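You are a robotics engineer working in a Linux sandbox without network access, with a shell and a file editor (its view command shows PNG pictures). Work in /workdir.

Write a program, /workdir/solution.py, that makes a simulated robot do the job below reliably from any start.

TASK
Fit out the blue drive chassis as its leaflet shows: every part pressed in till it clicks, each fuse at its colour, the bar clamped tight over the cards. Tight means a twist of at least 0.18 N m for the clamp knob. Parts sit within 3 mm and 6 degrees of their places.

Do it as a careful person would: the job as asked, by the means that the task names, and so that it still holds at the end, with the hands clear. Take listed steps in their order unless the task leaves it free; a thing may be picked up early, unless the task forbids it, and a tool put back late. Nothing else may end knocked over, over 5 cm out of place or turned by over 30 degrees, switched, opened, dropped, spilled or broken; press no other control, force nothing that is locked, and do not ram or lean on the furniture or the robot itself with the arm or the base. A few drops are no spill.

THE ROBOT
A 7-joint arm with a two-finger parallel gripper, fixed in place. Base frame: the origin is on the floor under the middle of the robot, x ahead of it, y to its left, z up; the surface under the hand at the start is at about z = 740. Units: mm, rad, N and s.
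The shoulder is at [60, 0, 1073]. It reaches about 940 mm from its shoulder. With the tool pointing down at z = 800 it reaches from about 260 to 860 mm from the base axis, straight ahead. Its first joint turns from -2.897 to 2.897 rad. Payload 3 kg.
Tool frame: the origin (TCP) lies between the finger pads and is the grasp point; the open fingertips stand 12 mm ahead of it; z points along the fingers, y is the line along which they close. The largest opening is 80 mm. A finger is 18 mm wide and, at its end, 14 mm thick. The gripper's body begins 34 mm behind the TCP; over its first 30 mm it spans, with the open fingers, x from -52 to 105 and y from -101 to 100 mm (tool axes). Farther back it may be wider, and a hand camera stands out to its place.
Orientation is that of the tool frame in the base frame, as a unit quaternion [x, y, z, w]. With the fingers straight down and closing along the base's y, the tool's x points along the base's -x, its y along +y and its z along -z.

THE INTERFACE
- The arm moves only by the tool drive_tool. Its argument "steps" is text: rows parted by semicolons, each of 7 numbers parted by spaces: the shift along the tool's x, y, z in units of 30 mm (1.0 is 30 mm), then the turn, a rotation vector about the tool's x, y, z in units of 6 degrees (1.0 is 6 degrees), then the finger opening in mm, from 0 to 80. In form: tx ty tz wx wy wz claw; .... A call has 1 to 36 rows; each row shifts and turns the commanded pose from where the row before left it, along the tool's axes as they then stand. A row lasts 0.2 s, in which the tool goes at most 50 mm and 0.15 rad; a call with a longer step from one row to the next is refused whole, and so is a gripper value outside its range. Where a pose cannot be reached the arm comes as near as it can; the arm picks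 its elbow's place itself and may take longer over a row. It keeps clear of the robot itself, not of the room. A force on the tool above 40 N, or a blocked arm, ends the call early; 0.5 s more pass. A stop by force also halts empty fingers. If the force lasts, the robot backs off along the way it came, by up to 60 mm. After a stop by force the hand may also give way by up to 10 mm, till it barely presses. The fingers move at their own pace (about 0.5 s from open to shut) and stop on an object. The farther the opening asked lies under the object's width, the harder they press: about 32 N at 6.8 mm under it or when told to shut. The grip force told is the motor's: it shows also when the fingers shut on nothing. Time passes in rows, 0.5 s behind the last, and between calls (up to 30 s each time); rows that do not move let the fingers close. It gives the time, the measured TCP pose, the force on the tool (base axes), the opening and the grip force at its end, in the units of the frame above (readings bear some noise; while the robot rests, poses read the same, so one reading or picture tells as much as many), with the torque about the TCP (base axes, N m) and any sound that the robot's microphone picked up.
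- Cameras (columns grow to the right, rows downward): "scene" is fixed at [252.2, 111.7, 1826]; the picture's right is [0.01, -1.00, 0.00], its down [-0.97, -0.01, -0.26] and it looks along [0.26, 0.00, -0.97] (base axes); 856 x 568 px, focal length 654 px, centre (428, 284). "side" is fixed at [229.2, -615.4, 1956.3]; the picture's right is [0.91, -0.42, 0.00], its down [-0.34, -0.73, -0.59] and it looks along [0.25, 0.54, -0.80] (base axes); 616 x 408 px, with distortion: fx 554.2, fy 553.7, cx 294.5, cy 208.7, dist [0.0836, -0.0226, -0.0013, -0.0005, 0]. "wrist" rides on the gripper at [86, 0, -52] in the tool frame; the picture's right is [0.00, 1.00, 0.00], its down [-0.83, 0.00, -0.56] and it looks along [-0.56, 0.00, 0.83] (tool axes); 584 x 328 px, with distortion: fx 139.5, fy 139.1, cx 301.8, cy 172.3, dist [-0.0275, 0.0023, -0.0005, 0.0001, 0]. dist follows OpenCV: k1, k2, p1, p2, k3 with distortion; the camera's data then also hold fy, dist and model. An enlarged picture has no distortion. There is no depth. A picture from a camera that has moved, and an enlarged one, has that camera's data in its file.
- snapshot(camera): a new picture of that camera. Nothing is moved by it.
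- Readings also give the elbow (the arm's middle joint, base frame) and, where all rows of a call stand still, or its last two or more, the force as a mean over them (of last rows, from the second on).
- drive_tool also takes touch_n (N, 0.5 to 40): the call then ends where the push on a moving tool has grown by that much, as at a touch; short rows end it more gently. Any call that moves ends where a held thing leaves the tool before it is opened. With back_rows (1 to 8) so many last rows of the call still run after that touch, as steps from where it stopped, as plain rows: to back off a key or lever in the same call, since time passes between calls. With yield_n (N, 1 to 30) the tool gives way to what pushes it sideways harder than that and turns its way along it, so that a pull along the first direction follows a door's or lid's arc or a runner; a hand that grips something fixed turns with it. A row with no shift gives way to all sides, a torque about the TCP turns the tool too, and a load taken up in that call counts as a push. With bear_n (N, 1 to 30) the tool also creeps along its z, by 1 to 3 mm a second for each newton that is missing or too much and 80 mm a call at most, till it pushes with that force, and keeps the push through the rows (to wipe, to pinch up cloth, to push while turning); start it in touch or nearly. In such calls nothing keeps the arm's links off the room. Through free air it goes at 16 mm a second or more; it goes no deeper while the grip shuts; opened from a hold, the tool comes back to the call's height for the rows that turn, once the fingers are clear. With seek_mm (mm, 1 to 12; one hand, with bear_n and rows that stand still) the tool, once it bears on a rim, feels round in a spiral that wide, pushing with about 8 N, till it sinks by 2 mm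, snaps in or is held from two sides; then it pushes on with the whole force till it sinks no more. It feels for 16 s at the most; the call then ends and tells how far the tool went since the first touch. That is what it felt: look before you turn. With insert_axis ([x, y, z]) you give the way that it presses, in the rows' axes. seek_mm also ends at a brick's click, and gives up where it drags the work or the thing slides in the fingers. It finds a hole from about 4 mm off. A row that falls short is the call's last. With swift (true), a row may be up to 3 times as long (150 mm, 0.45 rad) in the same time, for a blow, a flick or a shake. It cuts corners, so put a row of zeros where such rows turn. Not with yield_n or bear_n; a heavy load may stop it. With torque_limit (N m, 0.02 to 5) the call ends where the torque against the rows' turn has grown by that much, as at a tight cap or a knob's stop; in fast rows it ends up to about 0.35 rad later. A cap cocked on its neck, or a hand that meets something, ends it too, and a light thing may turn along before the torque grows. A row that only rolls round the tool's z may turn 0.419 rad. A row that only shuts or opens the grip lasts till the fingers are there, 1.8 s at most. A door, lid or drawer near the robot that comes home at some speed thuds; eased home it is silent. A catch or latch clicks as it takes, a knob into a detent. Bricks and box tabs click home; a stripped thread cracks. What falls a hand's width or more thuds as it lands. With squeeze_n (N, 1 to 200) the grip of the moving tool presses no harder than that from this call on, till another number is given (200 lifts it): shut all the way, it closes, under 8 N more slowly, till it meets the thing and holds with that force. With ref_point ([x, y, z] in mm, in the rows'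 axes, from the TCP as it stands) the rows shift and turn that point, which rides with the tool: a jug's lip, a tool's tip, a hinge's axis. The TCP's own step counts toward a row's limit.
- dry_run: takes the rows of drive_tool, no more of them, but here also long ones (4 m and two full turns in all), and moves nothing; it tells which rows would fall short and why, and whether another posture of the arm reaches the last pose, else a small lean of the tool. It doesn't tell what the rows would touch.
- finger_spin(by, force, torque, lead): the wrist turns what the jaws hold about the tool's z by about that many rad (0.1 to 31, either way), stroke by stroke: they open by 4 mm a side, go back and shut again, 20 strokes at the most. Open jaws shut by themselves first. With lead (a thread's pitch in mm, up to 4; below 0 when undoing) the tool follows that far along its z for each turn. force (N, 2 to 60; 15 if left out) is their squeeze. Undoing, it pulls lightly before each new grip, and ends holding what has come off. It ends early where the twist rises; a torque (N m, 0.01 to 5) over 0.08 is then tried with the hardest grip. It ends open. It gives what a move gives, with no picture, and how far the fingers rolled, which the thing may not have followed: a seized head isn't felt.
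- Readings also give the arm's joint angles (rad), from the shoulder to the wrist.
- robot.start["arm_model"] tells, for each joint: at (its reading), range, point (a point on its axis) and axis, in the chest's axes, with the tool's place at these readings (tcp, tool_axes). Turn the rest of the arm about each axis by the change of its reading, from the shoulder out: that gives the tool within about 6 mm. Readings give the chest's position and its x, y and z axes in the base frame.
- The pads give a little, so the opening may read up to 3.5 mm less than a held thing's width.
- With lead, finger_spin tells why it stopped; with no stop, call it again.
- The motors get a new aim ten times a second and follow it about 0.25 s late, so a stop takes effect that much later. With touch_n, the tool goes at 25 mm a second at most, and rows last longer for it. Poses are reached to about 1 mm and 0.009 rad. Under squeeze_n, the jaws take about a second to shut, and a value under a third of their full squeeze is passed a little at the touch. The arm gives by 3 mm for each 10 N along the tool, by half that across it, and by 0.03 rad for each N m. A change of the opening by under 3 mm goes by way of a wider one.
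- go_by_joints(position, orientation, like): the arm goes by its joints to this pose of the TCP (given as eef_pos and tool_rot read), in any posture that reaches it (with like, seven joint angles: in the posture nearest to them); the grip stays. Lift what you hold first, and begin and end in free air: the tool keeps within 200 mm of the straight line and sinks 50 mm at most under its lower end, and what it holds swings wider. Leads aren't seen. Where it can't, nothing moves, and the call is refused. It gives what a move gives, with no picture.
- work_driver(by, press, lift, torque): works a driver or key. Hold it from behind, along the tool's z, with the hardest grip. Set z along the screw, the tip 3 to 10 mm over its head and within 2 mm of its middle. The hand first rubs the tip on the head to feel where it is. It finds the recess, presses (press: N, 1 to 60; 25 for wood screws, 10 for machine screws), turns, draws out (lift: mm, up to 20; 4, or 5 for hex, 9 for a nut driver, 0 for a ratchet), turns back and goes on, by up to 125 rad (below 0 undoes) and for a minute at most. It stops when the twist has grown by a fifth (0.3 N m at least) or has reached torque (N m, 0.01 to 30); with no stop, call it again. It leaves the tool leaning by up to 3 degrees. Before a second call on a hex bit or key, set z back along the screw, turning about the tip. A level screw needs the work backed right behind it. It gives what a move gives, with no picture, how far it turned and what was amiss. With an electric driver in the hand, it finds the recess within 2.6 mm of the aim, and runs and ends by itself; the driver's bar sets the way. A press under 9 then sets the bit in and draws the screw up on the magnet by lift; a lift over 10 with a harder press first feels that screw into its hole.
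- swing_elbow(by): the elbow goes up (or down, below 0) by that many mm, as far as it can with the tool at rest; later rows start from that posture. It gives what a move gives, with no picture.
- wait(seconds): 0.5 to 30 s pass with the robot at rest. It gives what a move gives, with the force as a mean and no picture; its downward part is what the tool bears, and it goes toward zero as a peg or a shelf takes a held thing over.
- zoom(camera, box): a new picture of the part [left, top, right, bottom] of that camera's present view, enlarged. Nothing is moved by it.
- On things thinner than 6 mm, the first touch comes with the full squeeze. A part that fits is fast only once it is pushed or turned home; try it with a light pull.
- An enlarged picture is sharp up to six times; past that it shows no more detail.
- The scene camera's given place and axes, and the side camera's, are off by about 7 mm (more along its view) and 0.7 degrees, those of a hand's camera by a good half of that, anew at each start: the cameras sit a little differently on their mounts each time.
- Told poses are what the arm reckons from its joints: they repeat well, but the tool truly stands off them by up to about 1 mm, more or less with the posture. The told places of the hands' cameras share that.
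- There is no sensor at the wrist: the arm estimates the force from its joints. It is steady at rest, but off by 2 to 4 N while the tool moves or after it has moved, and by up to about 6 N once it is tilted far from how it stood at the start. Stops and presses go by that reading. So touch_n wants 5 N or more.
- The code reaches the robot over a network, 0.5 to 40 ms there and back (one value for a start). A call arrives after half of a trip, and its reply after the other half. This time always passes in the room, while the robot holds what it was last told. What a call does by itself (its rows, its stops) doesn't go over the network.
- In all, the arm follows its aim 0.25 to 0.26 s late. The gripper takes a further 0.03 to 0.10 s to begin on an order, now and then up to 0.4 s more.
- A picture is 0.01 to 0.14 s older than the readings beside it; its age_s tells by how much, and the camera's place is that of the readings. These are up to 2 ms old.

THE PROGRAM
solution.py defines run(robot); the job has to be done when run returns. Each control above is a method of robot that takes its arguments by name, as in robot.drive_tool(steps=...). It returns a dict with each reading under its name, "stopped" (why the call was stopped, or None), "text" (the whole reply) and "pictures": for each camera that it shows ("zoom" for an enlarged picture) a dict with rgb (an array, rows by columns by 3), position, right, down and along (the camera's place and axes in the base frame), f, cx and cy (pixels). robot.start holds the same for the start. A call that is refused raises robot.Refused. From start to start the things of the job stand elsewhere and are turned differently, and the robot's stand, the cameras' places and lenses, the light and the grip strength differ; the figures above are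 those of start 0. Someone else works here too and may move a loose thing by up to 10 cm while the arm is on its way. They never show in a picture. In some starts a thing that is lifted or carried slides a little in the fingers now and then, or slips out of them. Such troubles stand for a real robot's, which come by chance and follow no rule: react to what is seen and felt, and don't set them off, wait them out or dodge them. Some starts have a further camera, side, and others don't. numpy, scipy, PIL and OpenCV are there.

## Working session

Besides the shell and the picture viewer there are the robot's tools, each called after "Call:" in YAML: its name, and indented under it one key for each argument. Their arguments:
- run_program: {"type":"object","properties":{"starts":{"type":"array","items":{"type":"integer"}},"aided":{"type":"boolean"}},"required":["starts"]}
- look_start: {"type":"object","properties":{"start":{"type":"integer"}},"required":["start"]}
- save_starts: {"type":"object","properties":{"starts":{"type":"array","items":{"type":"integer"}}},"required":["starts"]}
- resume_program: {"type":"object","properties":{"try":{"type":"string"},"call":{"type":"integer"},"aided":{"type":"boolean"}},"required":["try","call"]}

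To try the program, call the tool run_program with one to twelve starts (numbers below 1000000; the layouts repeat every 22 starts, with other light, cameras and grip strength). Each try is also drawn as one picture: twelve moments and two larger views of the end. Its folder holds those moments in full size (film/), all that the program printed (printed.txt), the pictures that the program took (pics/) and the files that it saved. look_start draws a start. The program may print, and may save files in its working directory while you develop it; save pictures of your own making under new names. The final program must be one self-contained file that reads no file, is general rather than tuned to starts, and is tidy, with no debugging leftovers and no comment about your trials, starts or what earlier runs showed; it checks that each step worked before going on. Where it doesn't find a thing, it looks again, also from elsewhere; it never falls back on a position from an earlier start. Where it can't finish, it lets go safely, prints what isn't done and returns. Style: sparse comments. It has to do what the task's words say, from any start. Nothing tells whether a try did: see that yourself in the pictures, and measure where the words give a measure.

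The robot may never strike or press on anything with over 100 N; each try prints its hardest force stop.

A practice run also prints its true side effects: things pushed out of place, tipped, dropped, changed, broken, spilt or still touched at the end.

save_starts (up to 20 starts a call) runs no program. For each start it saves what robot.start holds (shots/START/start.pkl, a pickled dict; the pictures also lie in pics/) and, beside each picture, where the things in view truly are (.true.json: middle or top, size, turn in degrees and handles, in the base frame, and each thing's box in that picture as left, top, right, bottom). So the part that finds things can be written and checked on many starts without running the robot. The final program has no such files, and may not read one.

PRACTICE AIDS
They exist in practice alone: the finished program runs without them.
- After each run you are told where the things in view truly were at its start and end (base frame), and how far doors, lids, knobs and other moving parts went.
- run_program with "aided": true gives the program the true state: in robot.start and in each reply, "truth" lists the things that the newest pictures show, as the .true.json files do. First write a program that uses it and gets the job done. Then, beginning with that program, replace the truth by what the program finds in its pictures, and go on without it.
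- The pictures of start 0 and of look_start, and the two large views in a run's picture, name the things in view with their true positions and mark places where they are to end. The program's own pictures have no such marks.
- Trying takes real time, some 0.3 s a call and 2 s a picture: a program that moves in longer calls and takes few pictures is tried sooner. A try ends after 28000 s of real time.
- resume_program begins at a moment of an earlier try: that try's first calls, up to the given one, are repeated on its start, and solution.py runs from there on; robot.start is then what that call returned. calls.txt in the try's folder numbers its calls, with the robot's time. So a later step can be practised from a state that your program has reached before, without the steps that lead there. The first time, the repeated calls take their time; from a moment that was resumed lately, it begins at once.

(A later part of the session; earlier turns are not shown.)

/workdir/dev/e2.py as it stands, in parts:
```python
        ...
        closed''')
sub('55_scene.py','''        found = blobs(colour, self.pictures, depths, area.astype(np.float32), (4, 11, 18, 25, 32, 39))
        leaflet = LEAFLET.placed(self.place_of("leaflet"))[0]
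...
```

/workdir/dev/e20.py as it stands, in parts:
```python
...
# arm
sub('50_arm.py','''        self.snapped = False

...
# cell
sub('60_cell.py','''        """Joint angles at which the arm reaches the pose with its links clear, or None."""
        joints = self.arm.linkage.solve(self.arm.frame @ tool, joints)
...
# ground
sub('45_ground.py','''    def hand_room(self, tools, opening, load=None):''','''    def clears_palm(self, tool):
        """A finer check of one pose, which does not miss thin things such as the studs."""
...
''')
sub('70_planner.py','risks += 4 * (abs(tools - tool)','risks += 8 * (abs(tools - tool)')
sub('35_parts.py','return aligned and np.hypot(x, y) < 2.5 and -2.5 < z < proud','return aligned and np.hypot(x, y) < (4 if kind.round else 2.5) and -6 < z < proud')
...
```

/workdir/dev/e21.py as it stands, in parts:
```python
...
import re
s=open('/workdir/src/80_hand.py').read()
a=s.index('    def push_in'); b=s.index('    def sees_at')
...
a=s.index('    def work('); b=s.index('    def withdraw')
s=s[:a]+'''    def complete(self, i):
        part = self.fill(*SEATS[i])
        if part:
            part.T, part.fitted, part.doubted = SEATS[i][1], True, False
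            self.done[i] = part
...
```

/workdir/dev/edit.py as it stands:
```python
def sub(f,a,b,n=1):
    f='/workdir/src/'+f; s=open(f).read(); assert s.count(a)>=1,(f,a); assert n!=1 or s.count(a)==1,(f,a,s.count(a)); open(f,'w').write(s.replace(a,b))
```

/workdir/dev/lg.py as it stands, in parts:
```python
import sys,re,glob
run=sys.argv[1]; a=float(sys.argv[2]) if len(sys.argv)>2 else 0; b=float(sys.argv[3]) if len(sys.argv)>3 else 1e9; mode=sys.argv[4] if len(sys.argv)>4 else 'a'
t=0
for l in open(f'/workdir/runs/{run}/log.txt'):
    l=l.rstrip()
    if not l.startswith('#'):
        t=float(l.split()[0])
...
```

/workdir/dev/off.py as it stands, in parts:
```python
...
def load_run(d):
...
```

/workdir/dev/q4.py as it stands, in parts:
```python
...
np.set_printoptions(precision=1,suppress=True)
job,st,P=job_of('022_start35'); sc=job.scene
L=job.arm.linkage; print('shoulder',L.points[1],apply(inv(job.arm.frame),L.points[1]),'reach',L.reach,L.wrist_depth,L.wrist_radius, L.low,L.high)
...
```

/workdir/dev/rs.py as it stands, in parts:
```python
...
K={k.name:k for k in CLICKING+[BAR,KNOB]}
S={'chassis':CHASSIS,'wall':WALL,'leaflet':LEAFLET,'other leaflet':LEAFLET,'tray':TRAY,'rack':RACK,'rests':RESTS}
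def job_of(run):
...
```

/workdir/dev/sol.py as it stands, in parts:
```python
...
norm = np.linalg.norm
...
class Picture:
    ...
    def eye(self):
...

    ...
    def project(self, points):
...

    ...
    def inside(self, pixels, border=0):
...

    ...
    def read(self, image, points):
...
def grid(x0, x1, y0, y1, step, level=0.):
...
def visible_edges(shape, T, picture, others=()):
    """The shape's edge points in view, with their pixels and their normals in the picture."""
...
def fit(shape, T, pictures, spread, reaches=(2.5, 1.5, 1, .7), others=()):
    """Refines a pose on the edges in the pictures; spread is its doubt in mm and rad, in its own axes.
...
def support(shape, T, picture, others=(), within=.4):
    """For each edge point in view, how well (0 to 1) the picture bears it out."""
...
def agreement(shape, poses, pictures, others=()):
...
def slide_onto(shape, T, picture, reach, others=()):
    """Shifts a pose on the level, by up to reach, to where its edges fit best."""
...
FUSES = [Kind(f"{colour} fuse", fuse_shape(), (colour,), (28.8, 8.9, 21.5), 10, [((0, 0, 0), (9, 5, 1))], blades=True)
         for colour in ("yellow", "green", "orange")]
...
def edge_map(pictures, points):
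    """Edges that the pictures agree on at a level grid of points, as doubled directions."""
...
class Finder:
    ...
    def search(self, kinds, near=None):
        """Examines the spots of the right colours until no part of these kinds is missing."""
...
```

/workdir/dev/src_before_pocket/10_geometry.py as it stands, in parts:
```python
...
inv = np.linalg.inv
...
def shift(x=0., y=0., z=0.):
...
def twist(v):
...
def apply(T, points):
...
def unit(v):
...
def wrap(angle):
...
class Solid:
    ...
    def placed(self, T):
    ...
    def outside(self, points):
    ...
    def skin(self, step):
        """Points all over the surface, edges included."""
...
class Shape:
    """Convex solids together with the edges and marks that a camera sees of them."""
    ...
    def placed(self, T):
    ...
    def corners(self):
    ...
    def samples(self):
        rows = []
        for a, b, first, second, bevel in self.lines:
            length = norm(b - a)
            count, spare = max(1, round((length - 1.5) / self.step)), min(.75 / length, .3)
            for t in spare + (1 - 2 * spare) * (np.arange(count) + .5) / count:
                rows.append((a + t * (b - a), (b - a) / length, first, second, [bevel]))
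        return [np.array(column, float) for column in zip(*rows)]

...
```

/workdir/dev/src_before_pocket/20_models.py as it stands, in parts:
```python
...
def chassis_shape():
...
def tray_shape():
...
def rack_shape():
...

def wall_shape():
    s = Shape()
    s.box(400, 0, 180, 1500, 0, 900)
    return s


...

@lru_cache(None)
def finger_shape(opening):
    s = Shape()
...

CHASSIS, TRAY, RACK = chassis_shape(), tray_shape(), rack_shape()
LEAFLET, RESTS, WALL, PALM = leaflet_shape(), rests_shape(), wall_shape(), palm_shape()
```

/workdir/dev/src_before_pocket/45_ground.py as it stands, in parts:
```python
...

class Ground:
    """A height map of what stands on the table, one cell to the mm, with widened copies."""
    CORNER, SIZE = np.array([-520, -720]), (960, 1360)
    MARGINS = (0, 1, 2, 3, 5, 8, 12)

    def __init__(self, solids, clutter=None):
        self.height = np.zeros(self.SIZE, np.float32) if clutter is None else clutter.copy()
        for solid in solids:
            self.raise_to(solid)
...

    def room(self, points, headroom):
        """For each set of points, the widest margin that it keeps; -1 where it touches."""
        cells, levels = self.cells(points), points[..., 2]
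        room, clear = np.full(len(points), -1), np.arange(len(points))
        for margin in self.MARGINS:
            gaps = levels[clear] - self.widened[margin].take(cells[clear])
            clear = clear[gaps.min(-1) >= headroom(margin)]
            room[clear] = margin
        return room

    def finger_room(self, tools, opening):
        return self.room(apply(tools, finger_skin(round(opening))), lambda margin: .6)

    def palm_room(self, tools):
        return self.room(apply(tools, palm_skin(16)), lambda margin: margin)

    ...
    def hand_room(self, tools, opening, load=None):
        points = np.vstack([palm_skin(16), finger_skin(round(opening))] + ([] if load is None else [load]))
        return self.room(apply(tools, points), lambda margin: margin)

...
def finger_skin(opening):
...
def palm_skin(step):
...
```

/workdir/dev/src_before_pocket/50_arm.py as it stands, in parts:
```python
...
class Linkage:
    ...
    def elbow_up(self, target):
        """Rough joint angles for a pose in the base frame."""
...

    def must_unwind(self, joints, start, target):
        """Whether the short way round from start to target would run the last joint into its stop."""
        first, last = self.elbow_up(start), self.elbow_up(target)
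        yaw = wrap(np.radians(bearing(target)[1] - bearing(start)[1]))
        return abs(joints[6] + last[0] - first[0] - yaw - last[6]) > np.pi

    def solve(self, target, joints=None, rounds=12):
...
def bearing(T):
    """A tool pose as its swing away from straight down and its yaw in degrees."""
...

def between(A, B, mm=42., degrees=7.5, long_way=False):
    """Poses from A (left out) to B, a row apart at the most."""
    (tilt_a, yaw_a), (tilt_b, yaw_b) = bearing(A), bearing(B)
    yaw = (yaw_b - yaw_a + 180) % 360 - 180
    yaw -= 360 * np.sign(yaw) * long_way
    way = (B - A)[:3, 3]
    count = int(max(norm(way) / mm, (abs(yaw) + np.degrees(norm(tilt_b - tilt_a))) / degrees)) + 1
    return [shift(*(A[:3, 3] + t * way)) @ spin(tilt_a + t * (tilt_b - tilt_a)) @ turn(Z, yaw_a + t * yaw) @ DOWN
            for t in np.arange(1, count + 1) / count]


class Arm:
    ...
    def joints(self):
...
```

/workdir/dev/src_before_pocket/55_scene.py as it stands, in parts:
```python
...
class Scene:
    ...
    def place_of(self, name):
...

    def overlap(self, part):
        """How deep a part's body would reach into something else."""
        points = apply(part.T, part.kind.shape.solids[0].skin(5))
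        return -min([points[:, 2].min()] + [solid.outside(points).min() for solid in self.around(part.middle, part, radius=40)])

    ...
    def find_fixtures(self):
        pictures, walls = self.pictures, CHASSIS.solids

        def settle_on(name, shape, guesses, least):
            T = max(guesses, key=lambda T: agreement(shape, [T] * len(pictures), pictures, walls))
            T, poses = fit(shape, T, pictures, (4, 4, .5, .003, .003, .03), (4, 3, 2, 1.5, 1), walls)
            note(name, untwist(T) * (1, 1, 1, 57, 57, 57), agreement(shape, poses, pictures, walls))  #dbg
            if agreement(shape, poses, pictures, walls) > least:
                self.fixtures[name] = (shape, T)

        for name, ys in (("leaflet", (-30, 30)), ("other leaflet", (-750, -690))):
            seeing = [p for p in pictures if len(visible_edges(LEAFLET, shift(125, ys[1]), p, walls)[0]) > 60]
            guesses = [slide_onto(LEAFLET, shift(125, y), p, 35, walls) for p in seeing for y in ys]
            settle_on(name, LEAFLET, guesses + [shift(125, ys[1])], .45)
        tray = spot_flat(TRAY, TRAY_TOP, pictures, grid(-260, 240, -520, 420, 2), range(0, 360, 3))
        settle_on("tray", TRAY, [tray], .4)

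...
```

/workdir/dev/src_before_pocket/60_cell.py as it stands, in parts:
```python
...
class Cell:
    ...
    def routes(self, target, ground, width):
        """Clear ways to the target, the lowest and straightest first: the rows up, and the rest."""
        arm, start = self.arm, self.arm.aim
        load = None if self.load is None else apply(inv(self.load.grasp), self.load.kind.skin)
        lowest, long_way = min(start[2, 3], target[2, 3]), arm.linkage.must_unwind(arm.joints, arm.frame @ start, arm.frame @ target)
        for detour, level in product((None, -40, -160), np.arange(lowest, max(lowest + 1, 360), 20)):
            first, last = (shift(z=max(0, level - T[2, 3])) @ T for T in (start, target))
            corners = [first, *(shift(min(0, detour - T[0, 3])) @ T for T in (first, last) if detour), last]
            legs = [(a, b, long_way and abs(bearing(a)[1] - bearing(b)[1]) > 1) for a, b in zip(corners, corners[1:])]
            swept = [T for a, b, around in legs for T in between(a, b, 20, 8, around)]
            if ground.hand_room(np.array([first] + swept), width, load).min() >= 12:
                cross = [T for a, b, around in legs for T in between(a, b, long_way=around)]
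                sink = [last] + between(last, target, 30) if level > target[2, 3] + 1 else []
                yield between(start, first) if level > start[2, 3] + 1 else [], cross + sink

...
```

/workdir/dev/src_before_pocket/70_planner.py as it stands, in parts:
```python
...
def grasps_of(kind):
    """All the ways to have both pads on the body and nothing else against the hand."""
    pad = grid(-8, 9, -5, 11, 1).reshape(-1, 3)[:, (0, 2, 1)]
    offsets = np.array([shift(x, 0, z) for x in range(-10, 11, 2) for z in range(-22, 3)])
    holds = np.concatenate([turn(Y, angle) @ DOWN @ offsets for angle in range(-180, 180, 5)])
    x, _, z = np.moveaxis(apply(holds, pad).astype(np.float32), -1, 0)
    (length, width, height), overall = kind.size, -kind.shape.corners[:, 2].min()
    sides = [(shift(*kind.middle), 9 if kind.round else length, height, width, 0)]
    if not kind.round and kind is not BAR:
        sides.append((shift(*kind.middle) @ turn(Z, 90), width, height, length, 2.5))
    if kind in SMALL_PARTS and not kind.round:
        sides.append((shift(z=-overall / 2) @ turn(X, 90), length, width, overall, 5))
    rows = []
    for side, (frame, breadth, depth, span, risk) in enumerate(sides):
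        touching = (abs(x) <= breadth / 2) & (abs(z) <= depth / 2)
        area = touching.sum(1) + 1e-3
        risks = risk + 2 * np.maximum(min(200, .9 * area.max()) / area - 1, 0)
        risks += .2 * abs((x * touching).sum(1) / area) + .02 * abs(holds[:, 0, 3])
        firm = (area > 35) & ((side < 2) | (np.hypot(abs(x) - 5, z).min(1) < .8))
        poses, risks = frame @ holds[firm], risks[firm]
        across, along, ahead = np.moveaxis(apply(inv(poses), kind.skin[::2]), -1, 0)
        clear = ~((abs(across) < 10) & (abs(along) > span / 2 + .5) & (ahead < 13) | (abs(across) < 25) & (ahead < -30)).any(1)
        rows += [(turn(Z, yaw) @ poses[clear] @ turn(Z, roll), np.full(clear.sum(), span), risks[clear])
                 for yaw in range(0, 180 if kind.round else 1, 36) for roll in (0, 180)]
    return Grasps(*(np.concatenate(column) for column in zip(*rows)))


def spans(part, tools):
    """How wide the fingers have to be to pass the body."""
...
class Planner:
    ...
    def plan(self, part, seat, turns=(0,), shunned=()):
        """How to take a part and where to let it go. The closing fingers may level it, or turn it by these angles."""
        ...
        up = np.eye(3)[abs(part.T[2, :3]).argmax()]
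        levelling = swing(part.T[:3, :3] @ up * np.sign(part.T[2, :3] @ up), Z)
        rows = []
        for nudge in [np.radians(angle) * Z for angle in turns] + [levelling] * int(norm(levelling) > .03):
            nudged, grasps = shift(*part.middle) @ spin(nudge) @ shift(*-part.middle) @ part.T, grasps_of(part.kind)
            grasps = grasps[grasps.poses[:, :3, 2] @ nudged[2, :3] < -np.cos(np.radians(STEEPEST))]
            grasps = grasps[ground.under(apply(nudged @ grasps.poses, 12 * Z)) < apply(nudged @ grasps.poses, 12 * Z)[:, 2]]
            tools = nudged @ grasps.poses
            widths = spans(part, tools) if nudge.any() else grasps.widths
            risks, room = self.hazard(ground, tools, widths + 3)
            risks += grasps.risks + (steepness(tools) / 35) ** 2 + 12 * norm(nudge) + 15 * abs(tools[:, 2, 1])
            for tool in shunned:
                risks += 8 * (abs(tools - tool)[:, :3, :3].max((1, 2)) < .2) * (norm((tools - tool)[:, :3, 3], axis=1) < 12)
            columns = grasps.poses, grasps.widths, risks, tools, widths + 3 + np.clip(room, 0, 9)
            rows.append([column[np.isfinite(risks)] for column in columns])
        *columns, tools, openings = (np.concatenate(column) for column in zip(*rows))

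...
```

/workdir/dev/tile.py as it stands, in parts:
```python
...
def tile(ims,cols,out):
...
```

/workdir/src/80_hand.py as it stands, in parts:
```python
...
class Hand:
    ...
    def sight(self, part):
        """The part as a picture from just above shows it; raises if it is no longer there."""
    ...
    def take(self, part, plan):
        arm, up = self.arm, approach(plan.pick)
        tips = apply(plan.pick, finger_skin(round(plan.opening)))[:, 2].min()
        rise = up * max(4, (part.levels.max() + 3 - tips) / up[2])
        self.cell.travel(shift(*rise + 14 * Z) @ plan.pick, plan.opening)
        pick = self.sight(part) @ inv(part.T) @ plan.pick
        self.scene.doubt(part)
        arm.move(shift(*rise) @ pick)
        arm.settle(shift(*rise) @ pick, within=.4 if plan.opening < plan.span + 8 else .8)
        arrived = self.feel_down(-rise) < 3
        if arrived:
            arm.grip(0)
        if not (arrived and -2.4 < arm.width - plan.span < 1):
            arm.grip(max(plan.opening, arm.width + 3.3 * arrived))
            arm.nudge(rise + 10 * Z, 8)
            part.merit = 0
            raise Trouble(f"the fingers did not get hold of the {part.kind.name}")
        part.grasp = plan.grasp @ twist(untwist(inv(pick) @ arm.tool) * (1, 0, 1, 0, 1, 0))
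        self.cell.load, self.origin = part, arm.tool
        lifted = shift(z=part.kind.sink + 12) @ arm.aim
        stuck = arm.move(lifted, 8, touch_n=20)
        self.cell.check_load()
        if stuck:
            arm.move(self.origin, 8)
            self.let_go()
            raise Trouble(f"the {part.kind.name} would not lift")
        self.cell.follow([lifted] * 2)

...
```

View /workdir/pics/a.png

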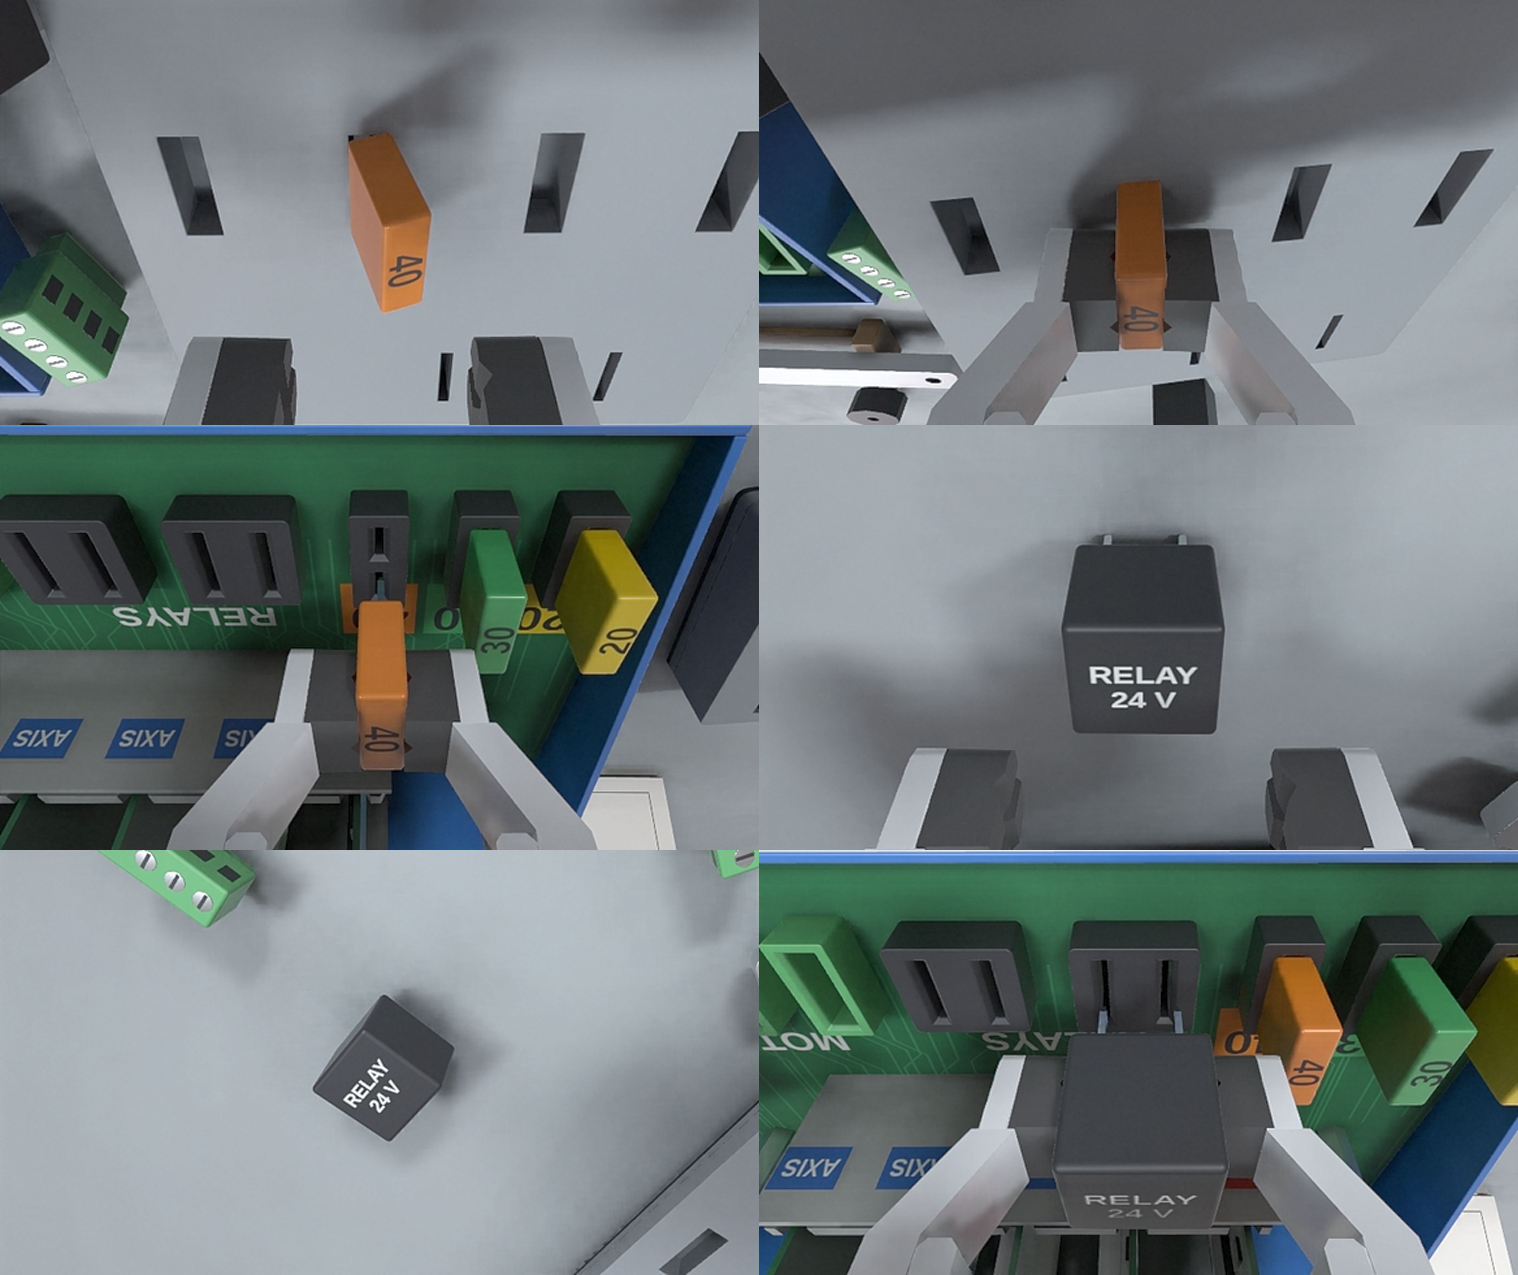

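```bash
cd /workdir/dev; cat > s1.py <<'EOF'
import glob,re,numpy as np
out=[]
for f in sorted(glob.glob('/workdir/runs/0[12]*/log.txt')):
    L=open(f).read().split('\n'); 
    for i,l in enumerate(L):
        if l.startswith('# sight'):
            rows=[]; j=i+1
            while j<len(L) and not L[j].startswith('#'): rows.append(L[j]); j+=1
            if j<len(L) and L[j].startswith('# in hand') and len(rows)>3:
                F=[np.array(eval(re.search(r' F (\[[^]]*\])',r).group(1))) for r in rows]
                P=[np.array([float(v) for v in re.search(r'\[([^]]*)\]',r).group(1).split()]) for r in rows]
                T=[np.array([float(v) for v in re.search(r'tilt \[([^]]*)\]',r).group(1).split()]) for r in rows]
                out.append((F[-1][2]-F[0][2],F[-1][2]-F[-3][2],F[-1][2],f.split('/')[-2],rows[-1].split()[0],' '.join(l.split()[3:5]),P[-1].round(),np.hypot(*T[-1]).round()))
print(len(out))
for k in (0,1,2):
    print('by',k, np.percentile([o[k] for o in out],[1,5,50,95]).round(1))
    for o in sorted(out,key=lambda o:o[k])[:7]: print([round(float(x),1) for x in o[:3]],*o[3:])
EOF
python3 s1.py; python3 lg.py 022_start36 694 764 a | cut -c1-200
```

```text
453
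by 0 [-4.8 -2.9 -0.9  0.7]
[-26.8, -27.5, -28.1] 015_start6 1497.6 knob [ [  39. -109.  124.] 0.0
[-20.7, -21.1, -21.4] 015_start8 3870.5 knob [-0.13 [ 44. 108. 126.] 1.0
[-5.6, -3.5, -4.0] 022_start47 353.7 axis card [-56. 224. 142.] 0.0
[-5.1, -4.8, -4.9] 022_start36 665.7 orange fuse [ -23. -248.   56.] 5.0
[-4.9, -2.9, -3.3] 022_start47 764.4 terminal block [ 115. -253.   43.] 5.0
[-4.7, -1.7, -2.7] 018_start9 698.0 terminal block [-270.  -21.   50.] 0.0
[-4.2, -3.5, -2.1] 014_start0 211.2 axis card [-14. 209. 142.] 2.0
by 1 [-5.1 -3.3 -1.1  0.6]
[-26.8, -27.5, -28.1] 015_start6 1497.6 knob [ [  39. -109.  124.] 0.0
[-20.7, -21.1, -21.4] 015_start8 3870.5 knob [-0.13 [ 44. 108. 126.] 1.0
[0.2, -8.9, -1.4] 021_start22 518.5 green fuse [ -24. -243.   56.] 5.0
[-1.7, -6.9, -3.7] 022_start36 2216.2 terminal block [-194. -216.   36.] 50.0
[-2.5, -5.4, -3.8] 018_start1 1026.8 knob [ [-128.  234.   38.] 0.0
[-5.1, -4.8, -4.9] 022_start36 665.7 orange fuse [ -23. -248.   56.] 5.0
[-3.8, -4.8, -4.2] 022_start47 513.8 orange fuse [ -59. -170.   36.] 5.0
by 2 [-4.1 -3.1 -1.4  0.7]
[-26.8, -27.5, -28.1] 015_start6 1497.6 knob [ [  39. -109.  124.] 0.0
[-20.7, -21.1, -21.4] 015_start8 3870.5 knob [-0.13 [ 44. 108. 126.] 1.0
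[-5.1, -4.8, -4.9] 022_start36 665.7 orange fuse [ -23. -248.   56.] 5.0
[-1.9, -2.7, -4.6] 019_start42 1147.0 terminal block [-238. -164.   52.] 55.0
[-3.8, -4.8, -4.2] 022_start47 513.8 orange fuse [ -59. -170.   36.] 5.0
[-5.6, -3.5, -4.0] 022_start47 353.7 axis card [-56. 224. 142.] 0.0
[-2.5, -5.4, -3.8] 018_start1 1026.8 knob [ [-128.  234.   38.] 0.0
695.0 [-215.3 -266.0 64.2] tilt [-0.5 -0.6] yaw 16.7 err [-0.1 0.5 -1.2] F [-2.0, -0.5, -0.6] Tz -0.1 w 39.4 0.0
# sight 115 relay [0.08 0.49 -0.02 -0.7 -0. 0.1] 130 0.98
695.8 [-215.6 -267.1 51.2] tilt [0.3 -0.3] yaw 17.1 err [-0.5 -0.0 -0.2] F [0.0, 0.4, -0.6] Tz 0.0 w 39.4 0.0
697.1 [-215.1 -268.0 33.8] tilt [0.3 -0.3] yaw 17.1 err [-0.0 -0.7 -0.8] F [-0.6, 0.9, -0.8] Tz -0.0 w 39.4 0.1
698.2 [-215.1 -268.0 33.7] tilt [0.3 -0.3] yaw 17.1 err [-0.0 -0.7 -0.9] F [-0.9, 0.8, -0.4] Tz 0.0 w 27.5 21.8
699.6 [-215.1 -267.6 56.2] tilt [0.3 -0.3] yaw 17.1 err [-0.0 -0.3 0.0] F [-1.2, 0.8, -3.0] Tz 0.0 w 14.5 0.1
# TROUBLE the relay slipped out of the fingers
701.6 [-133.6 -225.9 199.2] tilt [0.0 -0.0] yaw 29.9 err [-0.4 -0.2 -0.1] F [-1.3, 0.8, -0.9] Tz -0.0 w 80.1 0.0
703.4 [-248.2 -288.2 162.6] tilt [0.0 -0.0] yaw 29.9 err [-0.4 -0.4 -0.3] F [-0.3, 1.4, -0.3] Tz -0.0 w 80.1 0.1
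704.2 [-248.1 -288.1 162.6] tilt [0.0 -0.0] yaw 29.9 err [-0.1 -0.1 -0.2] F [-0.2, 1.4, -0.6] Tz -0.0 w 80.1 0.1 out of reach, approached as far as the arm can: row 1
707.0 [-203.2 -203.4 163.] tilt [0.0 0.1] yaw -29.7 err [0.2 0.0 -0.0] F [-0.5, 0.0, -1.1] Tz 0.0 w 80.1 0.0
# confirm relay [-214.77 -267.46 22.58] 0.94
# found relay [-214.89 -267.59 22.88] up [-0.01 0.01 1.] yaw -162.82 merit 0.94
# plan relay [-214.89 -267.59 22.88] cost 0.81 home True tilt 5.41 opening 39.8 [1.91 0. -14.17]
713.1 [-217.2 -267.7 66.2] tilt [1.1 -5.3] yaw 17.1 err [-0.4 0.0 -0.0] F [-1.9, 1.7, 0.7] Tz 0.1 w 40.0 0.0
# sight 119 relay [-0.27 0.39 -0.18 -0.53 -0.12 -0.05] 130 0.98
713.8 [-216.6 -268.1 51.3] tilt [1.6 -5.0] yaw 17.1 err [-0.1 -0.0 -0.7] F [-0.3, 1.9, 0.9] Tz 0.0 w 40.0 0.0
715.8 [-216.7 -267.4 21.9] tilt [1.6 -5.0] yaw 17.1 err [-0.3 0.8 0.3] F [-1.2, 0.1, 0.0] Tz -0.0 w 40.0 0.0
716.9 [-216.7 -267.4 21.7] tilt [1.6 -5.0] yaw 17.1 err [-0.3 0.8 0.1] F [-1.2, 0.1, 0.3] Tz -0.0 w 27.7 21.8
718.3 [-216.2 -267.8 43.2] tilt [1.6 -5.0] yaw 17.1 err [0.1 0.5 0.1] F [-0.6, -0.7, -2.6] Tz -0.1 w 27.7 21.8
719.2 [-216.4 -267.8 42.9] tilt [1.6 -5.0] yaw 17.1 err [-0.0 0.5 -0.1] F [0.0, -0.5, -2.2] Tz -0.2 w 27.7 21.3
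# in hand 120 relay [-0.36 0.02 0.07 -0.08 -0.74 0.06] merit 0.91 moved 0.67
# deliver 0.58 True [-56.5 33. 49.] 0.0 4.27
722.8 [-59.1 33.9 57.0] tilt [0.1 -4.5] yaw 0.3 err [-0.3 0.9 0.4] F [0.2, 0.8, -2.2] Tz 0.1 w 27.7 22.5
# in hand 121 relay [0.03 -0.05 0.07 -0.02 -0.38 0.17] merit 0.86 moved 0.23
# chassis [0.08 -0.92 -0.35 0.12 -0.02 0.03] 0.82
723.6 [-59.0 32.1 56.9] tilt [0.1 -3.8] yaw 0.3 err [-0.3 0.1 0.2] F [-1.5, 0.6, -0.7] Tz 0.0 w 28.1 0.3
725.0 [-57.8 32.0 53.6] tilt [0.1 -3.8] yaw 0.3 err [0.8 0.0 7.3] F [-2.4, 0.9, -1.6] Tz 0.0 w 27.5 21.6 stopped in row 3: the force on the tool changed by as much as was asked; the commanded pose now
726.2 [-57.8 32.0 53.5] tilt [0.1 -3.8] yaw 0.3 err [0.8 0.0 7.2] F [-2.6, 0.9, -0.3] Tz 0.0 w 27.5 22.2 stopped in row 2: the force on the tool changed by as much as was asked; the commanded pose now
727.3 [-57.9 32.0 53.1] tilt [0.1 -3.8] yaw 0.3 err [0.7 0.0 6.8] F [-1.8, 1.2, -1.6] Tz -0.1 w 27.5 21.6 stopped in row 2: the force on the tool changed by as much as was asked; the commanded pose no
# pushed to 18.31 False
734.5 [-59.4 31.2 52.0] tilt [1.1 -4.9] yaw -0.1 err [-0.7 -0.7 -1.1] F [-2.2, 0.8, -0.5] Tz 0.1 w 27.5 21.8 the tool went since the first touch: [-1.5, -0.6, -1.0] stopped in row 2: it sank and bears
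# sought to 17.25 False
735.4 [-58.7 30.9 66.2] tilt [1.2 -4.8] yaw -0.1 err [0.7 -0.2 -0.3] F [-1.1, 0.1, -2.5] Tz 0.0 w 27.5 21.8
# deliver 0.56 True [-56.5 33. 49.] 0.0 3.89
737.3 [-58.0 32.2 57.1] tilt [-0.0 -3.7] yaw 0.3 err [0.7 -0.7 0.5] F [-1.0, 1.4, 3.7] Tz -0.0 w 27.5 21.9
# in hand 122 relay [0.51 0.14 10.04 -0.01 -0.34 -0.01] merit 0.43 moved 10.12
# deliver 0.13 True [-56.5 33. 49.] 0.0 3.55
740.2 [-58.8 32.7 66.1] tilt [-0.0 -3.7] yaw 0.4 err [0.0 -0.1 -0.5] F [0.4, 0.7, -1.8] Tz 0.0 w 27.5 22.3
# in hand 123 relay [0.08 0.4 1.35 0.02 5.89 0.03] merit 0.5 moved 4.1
# deliver 0.9 True [-56.5 33. 49.] 0.0 9.47
743.0 [-58.9 32.7 67.6] tilt [-0.0 -9.3] yaw 0.3 err [0.1 0.2 -0.3] F [-2.0, -0.5, -1.9] Tz -0.0 w 27.5 22.4
# in hand 124 relay [-0.18 -0.08 -0.35 0.1 -2.03 -0.02] merit 0.83 moved 1.53
# chassis [-0.03 -0.93 -0.3 0.13 -0.02 0.05] 0.85
743.9 [-59.1 31.8 67.5] tilt [0.1 -7.5] yaw 0.2 err [0.1 0.3 -0.3] F [-1.0, 0.2, -2.0] Tz -0.0 w 27.5 22.3
745.0 [-59.1 32.0 58.2] tilt [0.2 -7.6] yaw 0.3 err [0.0 0.5 0.8] F [-0.6, 1.9, 1.3] Tz 0.1 w 27.5 22.5
745.7 [-59.4 32.0 57.8] tilt [0.2 -7.7] yaw 0.3 err [-0.0 0.9 0.9] F [-0.2, 2.4, 3.0] Tz 0.0 w 27.5 21.9
746.4 [-59.4 32.0 57.8] tilt [0.2 -7.6] yaw 0.3 err [-0.1 1.3 1.1] F [0.0, 2.1, 2.8] Tz 0.0 w 27.5 22.2
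747.1 [-59.4 31.9 57.7] tilt [0.3 -7.6] yaw 0.3 err [-0.1 1.6 1.3] F [-1.3, 3.5, 3.6] Tz -0.0 w 27.5 22.2
747.8 [-59.4 31.9 57.7] tilt [0.3 -7.6] yaw 0.3 err [-0.2 1.9 1.5] F [-1.4, 3.5, 3.7] Tz -0.0 w 27.5 22.0
748.6 [-59.4 31.8 57.7] tilt [0.5 -7.5] yaw 0.3 err [-0.3 2.2 1.7] F [-2.2, 5.9, 3.5] Tz -0.1 w 27.5 21.4
749.3 [-59.4 31.8 57.7] tilt [0.5 -7.5] yaw 0.3 err [-0.4 2.5 1.9] F [-2.1, 5.8, 3.5] Tz -0.1 w 27.5 21.7
750.5 [-60.4 31.8 54.4] tilt [0.2 -7.1] yaw 0.2 err [-1.4 2.5 14.1] F [-3.7, 2.9, -3.0] Tz -0.1 w 27.5 21.9 stopped in row 4: the force on the tool changed by as much as was asked; the commanded pose 
# pushed to 8.52 False
760.8 [-63.8 32.3 49.1] tilt [-1.1 -10.1] yaw 0.2 err [-4.8 3.0 -5.3] F [-1.8, 0.5, 1.1] Tz 0.0 w 27.4 21.8 the tool went since the first touch: [-3.8, 0.6, -5.2] heard: snap stopped in row 2: it sank
# sought to 3.35 True
761.9 [-63.8 32.3 49.0] tilt [-1.1 -10.1] yaw 0.2 err [-0. -0. -0.1] F [-1.5, 0.4, -1.1] Tz 0.1 w 30.4 0.0
763.4 [-63.4 33.4 74.6] tilt [-1.1 -10.1] yaw 0.2 err [0.4 0.5 -0.4] F [-1.3, 0.0, -0.5] Tz -0.1 w 30.4 0.1
# DONE relay 123.23
# plan relay [23.37 -172.04 23.49] cost 13.35 home False tilt 9.62 opening 38.8 [-0. -1. -11.27]
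```

```bash
cd /workdir/dev; cat > v_c.py <<'EOF'
from off import *
import sys
np.set_printoptions(precision=1,suppress=True)
ims=[]
for run in ('022_start35','022_start36','022_start47','021_start22'):
    st,P=load_run('/workdir/runs/'+run)
    area=grid(-140,140,-620,-380,.75)
    pics=[p for p in P[:60] if p.inside(p.project(np.array([[0,-440.,20],[80,-440,20],[40,-500,20]]))).all() and p.eye[2]>150]
    print(run,[p.number for p in pics])
    sc={}
    for name,box in (('blue',(50,125,-560,-415)),('black',(-40,45,-570,-415))):
        g=grid(*box,1); r=[]
        for z in range(10,46,1):
            e=edge_map(pics,g+z*Z); r.append((norm(e,axis=2)**3).mean())
        sc[name]=10+int(np.argmax(r)); print(name,sc[name],(np.array(r)*1000).round().astype(int))
    for z in sc.values():
        t=sum(p.read(p.rgb.astype(np.float32),area+z*Z)*p.inside(p.project(area+z*Z))[...,None] for p in pics)/np.maximum(1,sum(p.inside(p.project(area+z*Z)) for p in pics))[...,None]
        ims.append(np.ascontiguousarray(t[::-1,::-1,::-1]).astype(np.uint8))
tile(ims,4,'/workdir/pics/a.png')
EOF
python3 v_c.py
```

```text
022_start35 [6, 11, 12, 14]
blue 16 [71 76 80 85 90 94 98 97 92 86 81 77 73 71 68 66 64 62 61 59 58 56 54 52 51 49 47 47 46 44 43 42 41 41 41 41]
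black 13 [121 123 128 129 128 127 127 124 118 112 107 103 101  99  97  96  93  92  86  85  82  81  78  75  72  70  68  67  65  64  61  61  60  58  57  57]
022_start36 [6, 11, 12, 14]
blue 16 [ 90  95  98 103 107 109 112 110 103  96  88  83  78  73  70  68  66  63  62  61  60  58  57  57  56  56  56  55  54  53  52  52  52  51  51  51]
black 13 [127 132 135 136 135 134 133 129 123 115 108 103 101  99  99  98  97  95  91  87  83  79  76  73  72  72  72  72  70  66  62  59  57  55  53  51]
022_start47 [6, 11, 12, 14, 49, 50]
blue 15 [81 86 89 93 96 99 98 93 85 77 70 65 61 58 55 53 52 50 49 48 47 46 45 46 46 45 45 45 44 44 43 43 43 43 44 43]
black 12 [118 122 123 122 121 119 117 112 108 100  96  92  90  89  88  89  87  85  81  78  75  71  69  66  65  64  64  62  59  57  54  52  50  47  45  43]
021_start22 [6, 11, 12, 14]
blue 16 [ 96 101 105 107 109 112 113 109 102  93  85  80  76  73  71  69  67  66  64  64  63  63  62  62  62  61  61  61  60  60  60  60  60  60  60  60]
black 13 [133 137 141 142 140 137 134 130 123 115 108 103 100  96  94  91  89  87  86  85  84  83  81  79  78  77  76  75  72  68  65  62  61  59  57  55]
```

View /workdir/pics/a.png

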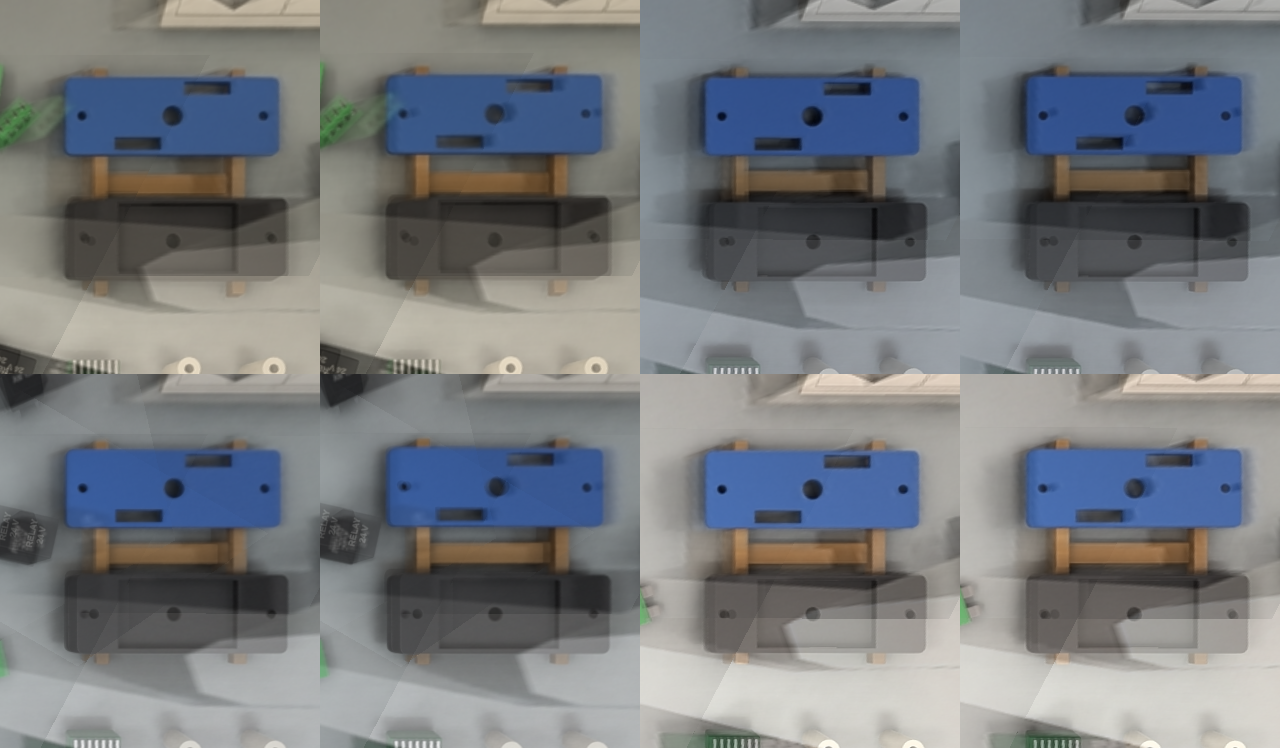

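```bash
cd /workdir; cp -r src dev/src_before_plates; cat > /tmp/e.py <<'EOF'
import sys; sys.path.insert(0,'/workdir/dev')
from edit import sub
sub('20_models.py','''def wall_shape():''','''def plates_shape():
    """The two plates of the neighbouring kit, on their frame."""
    s = Shape(3.)
    for x, top in ((53, 17), (-40, 28)):
        s.box(x, 0, 60, 160, 0, top, edges="top")
    for y in (-52, 52):
        s.box(4, y, 172, 11, 0, 10, edges="")
    return s


def wall_shape():''')
sub('20_models.py','''CHASSIS, TRAY, RACK = chassis_shape(), tray_shape(), rack_shape()''','''CHASSIS, TRAY, RACK, PLATES = chassis_shape(), tray_shape(), rack_shape(), plates_shape()''')
sub('55_scene.py','''        for name, ys in (("leaflet", (-30, 30)), ("other leaflet", (-750, -690))):
            seeing = [p for p in pictures if len(visible_edges(LEAFLET, shift(125, ys[1]), p, walls)[0]) > 60]
            guesses = [slide_onto(LEAFLET, shift(125, y), p, 35, walls) for p in seeing for y in ys]
            settle_on(name, LEAFLET, guesses + [shift(125, ys[1])], .45)
''','''        for name, shape, x, ys in (("leaflet", LEAFLET, 125, (-30, 30)), ("other leaflet", LEAFLET, 125, (-750, -690)),
                                   ("plates", PLATES, 0, (-540, -500))):
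            seeing = [p for p in pictures if len(visible_edges(shape, shift(x, ys[1]), p, walls)[0]) > 60]
            guesses = [slide_onto(shape, shift(x, y), p, 35, walls) for p in seeing for y in ys]
            settle_on(name, shape, guesses + [shift(x, ys[1])], .45)
''')
# memory
sub('45_ground.py','''    def room(self, points, headroom):
        """For each set of points, the widest margin that it keeps; -1 where it touches."""
        cells, levels = self.cells(points), points[..., 2]
''','''    def room(self, tools, skin, headroom):
        """For each pose, the widest margin that the skin's points keep; -1 where they touch."""
        if len(tools) > BATCH:
            return in_batches(lambda some: self.room(some, skin, headroom), tools)
        points = apply(tools, skin)
        cells, levels = self.cells(points), points[..., 2]
''')
sub('45_ground.py','self.room(apply(tools, finger_skin(round(opening))), lambda','self.room(tools, finger_skin(round(opening)), lambda')
sub('45_ground.py','self.room(apply(tools, palm_skin(16)), lambda','self.room(tools, palm_skin(16), lambda')
sub('45_ground.py','self.room(apply(tools, points), lambda','self.room(tools, points, lambda')
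sub('45_ground.py','''class Ground:''','''BATCH = 1000


def in_batches(function, poses):
    """The function's results for many poses, a few at a time to spare memory."""
    return np.concatenate([function(poses[first:first + BATCH]) for first in range(0, max(len(poses), 1), BATCH)])


class Ground:''')
sub('70_planner.py','''        across, along, ahead = np.moveaxis(apply(inv(poses), kind.skin[::2]), -1, 0)
        clear = ~((abs(across) < 10) & (abs(along) > span / 2 + .5) & (ahead < 13) | (abs(across) < 25) & (ahead < -30)).any(1)
''','''        clear = ~in_batches(partial(fouls_hand, kind, span), poses)
''')
sub('70_planner.py','''@lru_cache(None)
def grasps_of''','''def fouls_hand(kind, span, grasps):
    across, along, ahead = np.moveaxis(apply(inv(grasps), kind.skin[::2]), -1, 0)
    fingers = (abs(across) < 10) & (abs(along) > span / 2 + .5) & (ahead < 13)
    return (fingers | (abs(across) < 25) & (ahead < -30)).any(1)


@lru_cache(None)
def grasps_of''')
sub('70_planner.py','widths = spans(part, tools) if nudge.any()','widths = in_batches(partial(spans, part), tools) if nudge.any()')
# wrist turn
sub('50_arm.py','''    def must_unwind(self, joints, start, target):
        """Whether the short way round from start to target would run the last joint into its stop."""
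        first, last = self.elbow_up(start), self.elbow_up(target)
        yaw = wrap(np.radians(bearing(target)[1] - bearing(start)[1]))
        return abs(joints[6] + last[0] - first[0] - yaw - last[6]) > np.pi
''','''    def yaw_between(self, joints, start, target):
        """About how many degrees to turn from start to target, so that the last joint keeps off its stops."""
        first, last = self.elbow_up(start), self.elbow_up(target)
        return np.degrees(joints[6] + last[0] - first[0] - last[6])
''')
sub('50_arm.py','''def between(A, B, mm=42., degrees=7.5, long_way=False):
    """Poses from A (left out) to B, a row apart at the most."""
    (tilt_a, yaw_a), (tilt_b, yaw_b) = bearing(A), bearing(B)
    yaw = (yaw_b - yaw_a + 180) % 360 - 180
    yaw -= 360 * np.sign(yaw) * long_way
''','''def between(A, B, mm=42., degrees=7.5, about=0.):
    """Poses from A (left out) to B, a row apart at the most, turning the way round that is nearest to about."""
    (tilt_a, yaw_a), (tilt_b, yaw_b) = bearing(A), bearing(B)
    yaw = about + (yaw_b - yaw_a - about + 180) % 360 - 180
''')
sub('60_cell.py','''        lowest, long_way = min(start[2, 3], target[2, 3]), arm.linkage.must_unwind(arm.joints, arm.frame @ start, arm.frame @ target)
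''','''        lowest, yaw = min(start[2, 3], target[2, 3]), arm.linkage.yaw_between(arm.joints, arm.frame @ start, arm.frame @ target)
''')
sub('60_cell.py','''            legs = [(a, b, long_way and abs(bearing(a)[1] - bearing(b)[1]) > 1) for a, b in zip(corners, corners[1:])]
            swept = [T for a, b, around in legs for T in between(a, b, 20, 8, around)]
''','''            legs = list(zip(corners, corners[1:], (0, yaw, 0) if detour else (yaw,)))
            swept = [T for a, b, about in legs for T in between(a, b, 20, 8, about)]
''')
sub('60_cell.py','cross = [T for a, b, around in legs for T in between(a, b, long_way=around)]','cross = [T for a, b, about in legs for T in between(a, b, about=about)]')
# levelling in pockets
sub('70_planner.py','''        rows = []
        for nudge in [np''','''        if part.kind in FUSES and self.scene.in_tray(part) and norm(levelling) > .17:
            # Set fully upright, a fuse that has sunk into a pocket would be wedged there.
            levelling = .07 * unit(levelling)
        rows = []
        for nudge in [np''')
sub('55_scene.py','''    def overlap(self, part):''','''    def in_tray(self, part):
        """Whether a part reaches down into a pocket of the tray."""
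        tray, points = self.place_of("tray"), apply(part.T, part.kind.shape.corners)
        return tray is not None and TRAY.placed(tray)[0].outside(points).min() < -4

    def overlap(self, part):''')
# jammed grasps
sub('80_hand.py','''        pick = self.sight(part) @ inv(part.T) @ plan.pick
''','''        lying = inv(part.T) @ plan.pick
        pick = self.sight(part) @ lying
''')
sub('80_hand.py','''        if not (arrived and -2.4 < arm.width - plan.span < 1):
''','''        widths = plan.span, max(plan.span, spans(part, plan.pick[None])[0])
        misfits = [abs(arm.width + .7 - width) for width in widths]
        if not arrived or min(misfits) > 1.7:
''')
sub('80_hand.py','''        part.grasp = plan.grasp @ twist(''','''        part.grasp = (plan.grasp if misfits[0] <= 1.7 else lying) @ twist(''')
EOF
python3 /tmp/e.py; head -30 src/10_geometry.py
```

```text
"""Fits out the drive chassis: cards, fuses, relays, terminal blocks, bar and knobs.

Lengths are in mm. Poses are 4x4 matrices in the chassis frame (origin on the table under
its middle, x to its back, y to its left). A part's origin is the middle of its top face.
"""
from contextlib import suppress
from dataclasses import dataclass
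from functools import cached_property, lru_cache
from itertools import islice, product

import cv2
import numpy as np
from scipy import ndimage
from scipy.spatial.transform import Rotation
import pickle, time, traceback, resource  #dbg

X, Y, Z = np.eye(3)
inv = np.linalg.inv
norm = np.linalg.norm
np.set_printoptions(precision=2, suppress=True, linewidth=170)  #dbg
LOG, SHOTS, INHAND = [], [], []  #dbg
def note(*a): LOG.append('# ' + ' '.join(str(round(x, 2) if isinstance(x, (float, np.floating)) else x) for x in a))  #dbg


class Trouble(Exception):
    """A step did not work out."""


# ---------------------------------------------------------------- geometry
```

```bash
cd /workdir; cat > /tmp/e.py <<'EOF'
import sys; sys.path.insert(0,'/workdir/dev')
from edit import sub
sub('10_geometry.py','import cached_property, lru_cache','import cached_property, lru_cache, partial')
sub('80_hand.py','''        widths = plan.span, max(plan.span, spans(part, plan.pick[None])[0])
        misfits = [abs(arm.width + .7 - width) for width in widths]
        if not arrived or min(misfits) > 1.7:
''','''        askew = spans(part, plan.pick[None])[0]
        jammed = askew > plan.span + 2 and plan.span + 1 <= arm.width < askew + 3
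        if not (arrived and (jammed or -2.4 < arm.width - plan.span < 1)):
''')
sub('80_hand.py','(plan.grasp if misfits[0] <= 1.7 else lying)','(lying if jammed else plan.grasp)')
EOF
python3 /tmp/e.py; ./build.sh dev; cd dev; sed -i "s/'rests':RESTS}/'rests':RESTS,'plates':PLATES}/" rs.py; cat > s2.py <<'EOF'
from off import *
import re,os
np.set_printoptions(precision=1,suppress=True)
for d in sorted(glob.glob('/workdir/runs/02*')+glob.glob('/workdir/runs/01[5-9]*')):
    if not os.path.exists(d+'/state.pkl'): continue
    L=[l for l in open(d+'/log.txt') if l.startswith('#')]
    ns=[]
    for i,l in enumerate(L[:-2]):
        m=re.match(r'# plan \w+ fuse \[([^]]*)\]',l)
        if m and L[i+2].startswith('# in hand'):
            x,y,z=map(float,m.group(1).split())
            if z>25 and y<-180 and y>-345 and x>-125: ns.append(int(L[i+2].split()[3]))
    if not ns: continue
    st,P=load_run(d); tray=st['fix']['tray']; H={n:T for n,k,T in st['inhand']}
    for n in ns:
        p=P[n]; held=FUSES[2].shape.placed(H[n])
        out=[]
        for g in [tray@shift(x,y) for x,y in product((0,-3,3),repeat=2)]:
            T,_=fit(TRAY,g,[p],(1,1,.6,.002,.002,.003),(2,1.2,.8,.6),held)
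            out.append(round(agreement(TRAY,[T],[p],held),2))
        print(d[-11:],n,max(out),len(support(TRAY,tray,p,held)))
EOF
python3 s2.py
```

```text
2467 solution.py
015_start10 67 0.54 130
015_start10 75 0.74 173
015_start10 79 0.7 114
015_start10 131 0.77 209
/015_start2 125 0.73 247
/015_start2 192 0.8 210
/015_start2 214 0.7 178
/015_start2 233 0.56 122
/015_start6 66 0.54 130
/015_start6 94 0.53 211
/015_start6 141 0.53 203
/015_start8 324 0.58 132
/015_start8 332 0.49 207
/015_start8 444 0.33 242
/018_start1 66 0.79 208
/018_start1 69 0.67 120
/018_start1 90 0.82 212
/018_start9 62 0.52 126
/018_start9 77 0.72 207
/018_start9 80 0.67 250
019_start27 83 0.76 256
019_start27 98 0.64 217
019_start27 133 0.66 209
019_start34 94 0.74 169
019_start34 108 0.74 208
019_start34 123 0.22 161
019_start42 72 0.86 195
019_start42 75 0.77 104
019_start42 113 0.82 160
021_start22 63 0.61 131
021_start22 78 0.75 211
021_start22 81 0.74 250
021_start25 67 0.81 252
021_start25 82 0.79 205
021_start26 70 0.61 129
021_start26 73 0.7 109
021_start26 93 0.79 202
022_start35 60 0.71 255
022_start35 63 0.57 120
022_start35 69 0.66 168
022_start35 72 0.58 118
022_start35 78 0.81 174
022_start35 89 0.82 169
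022_start36 66 0.64 128
022_start36 84 0.77 202
022_start36 113 0.1 200
022_start47 67 0.59 129
022_start47 82 0.66 151
022_start47 97 0.54 149
```

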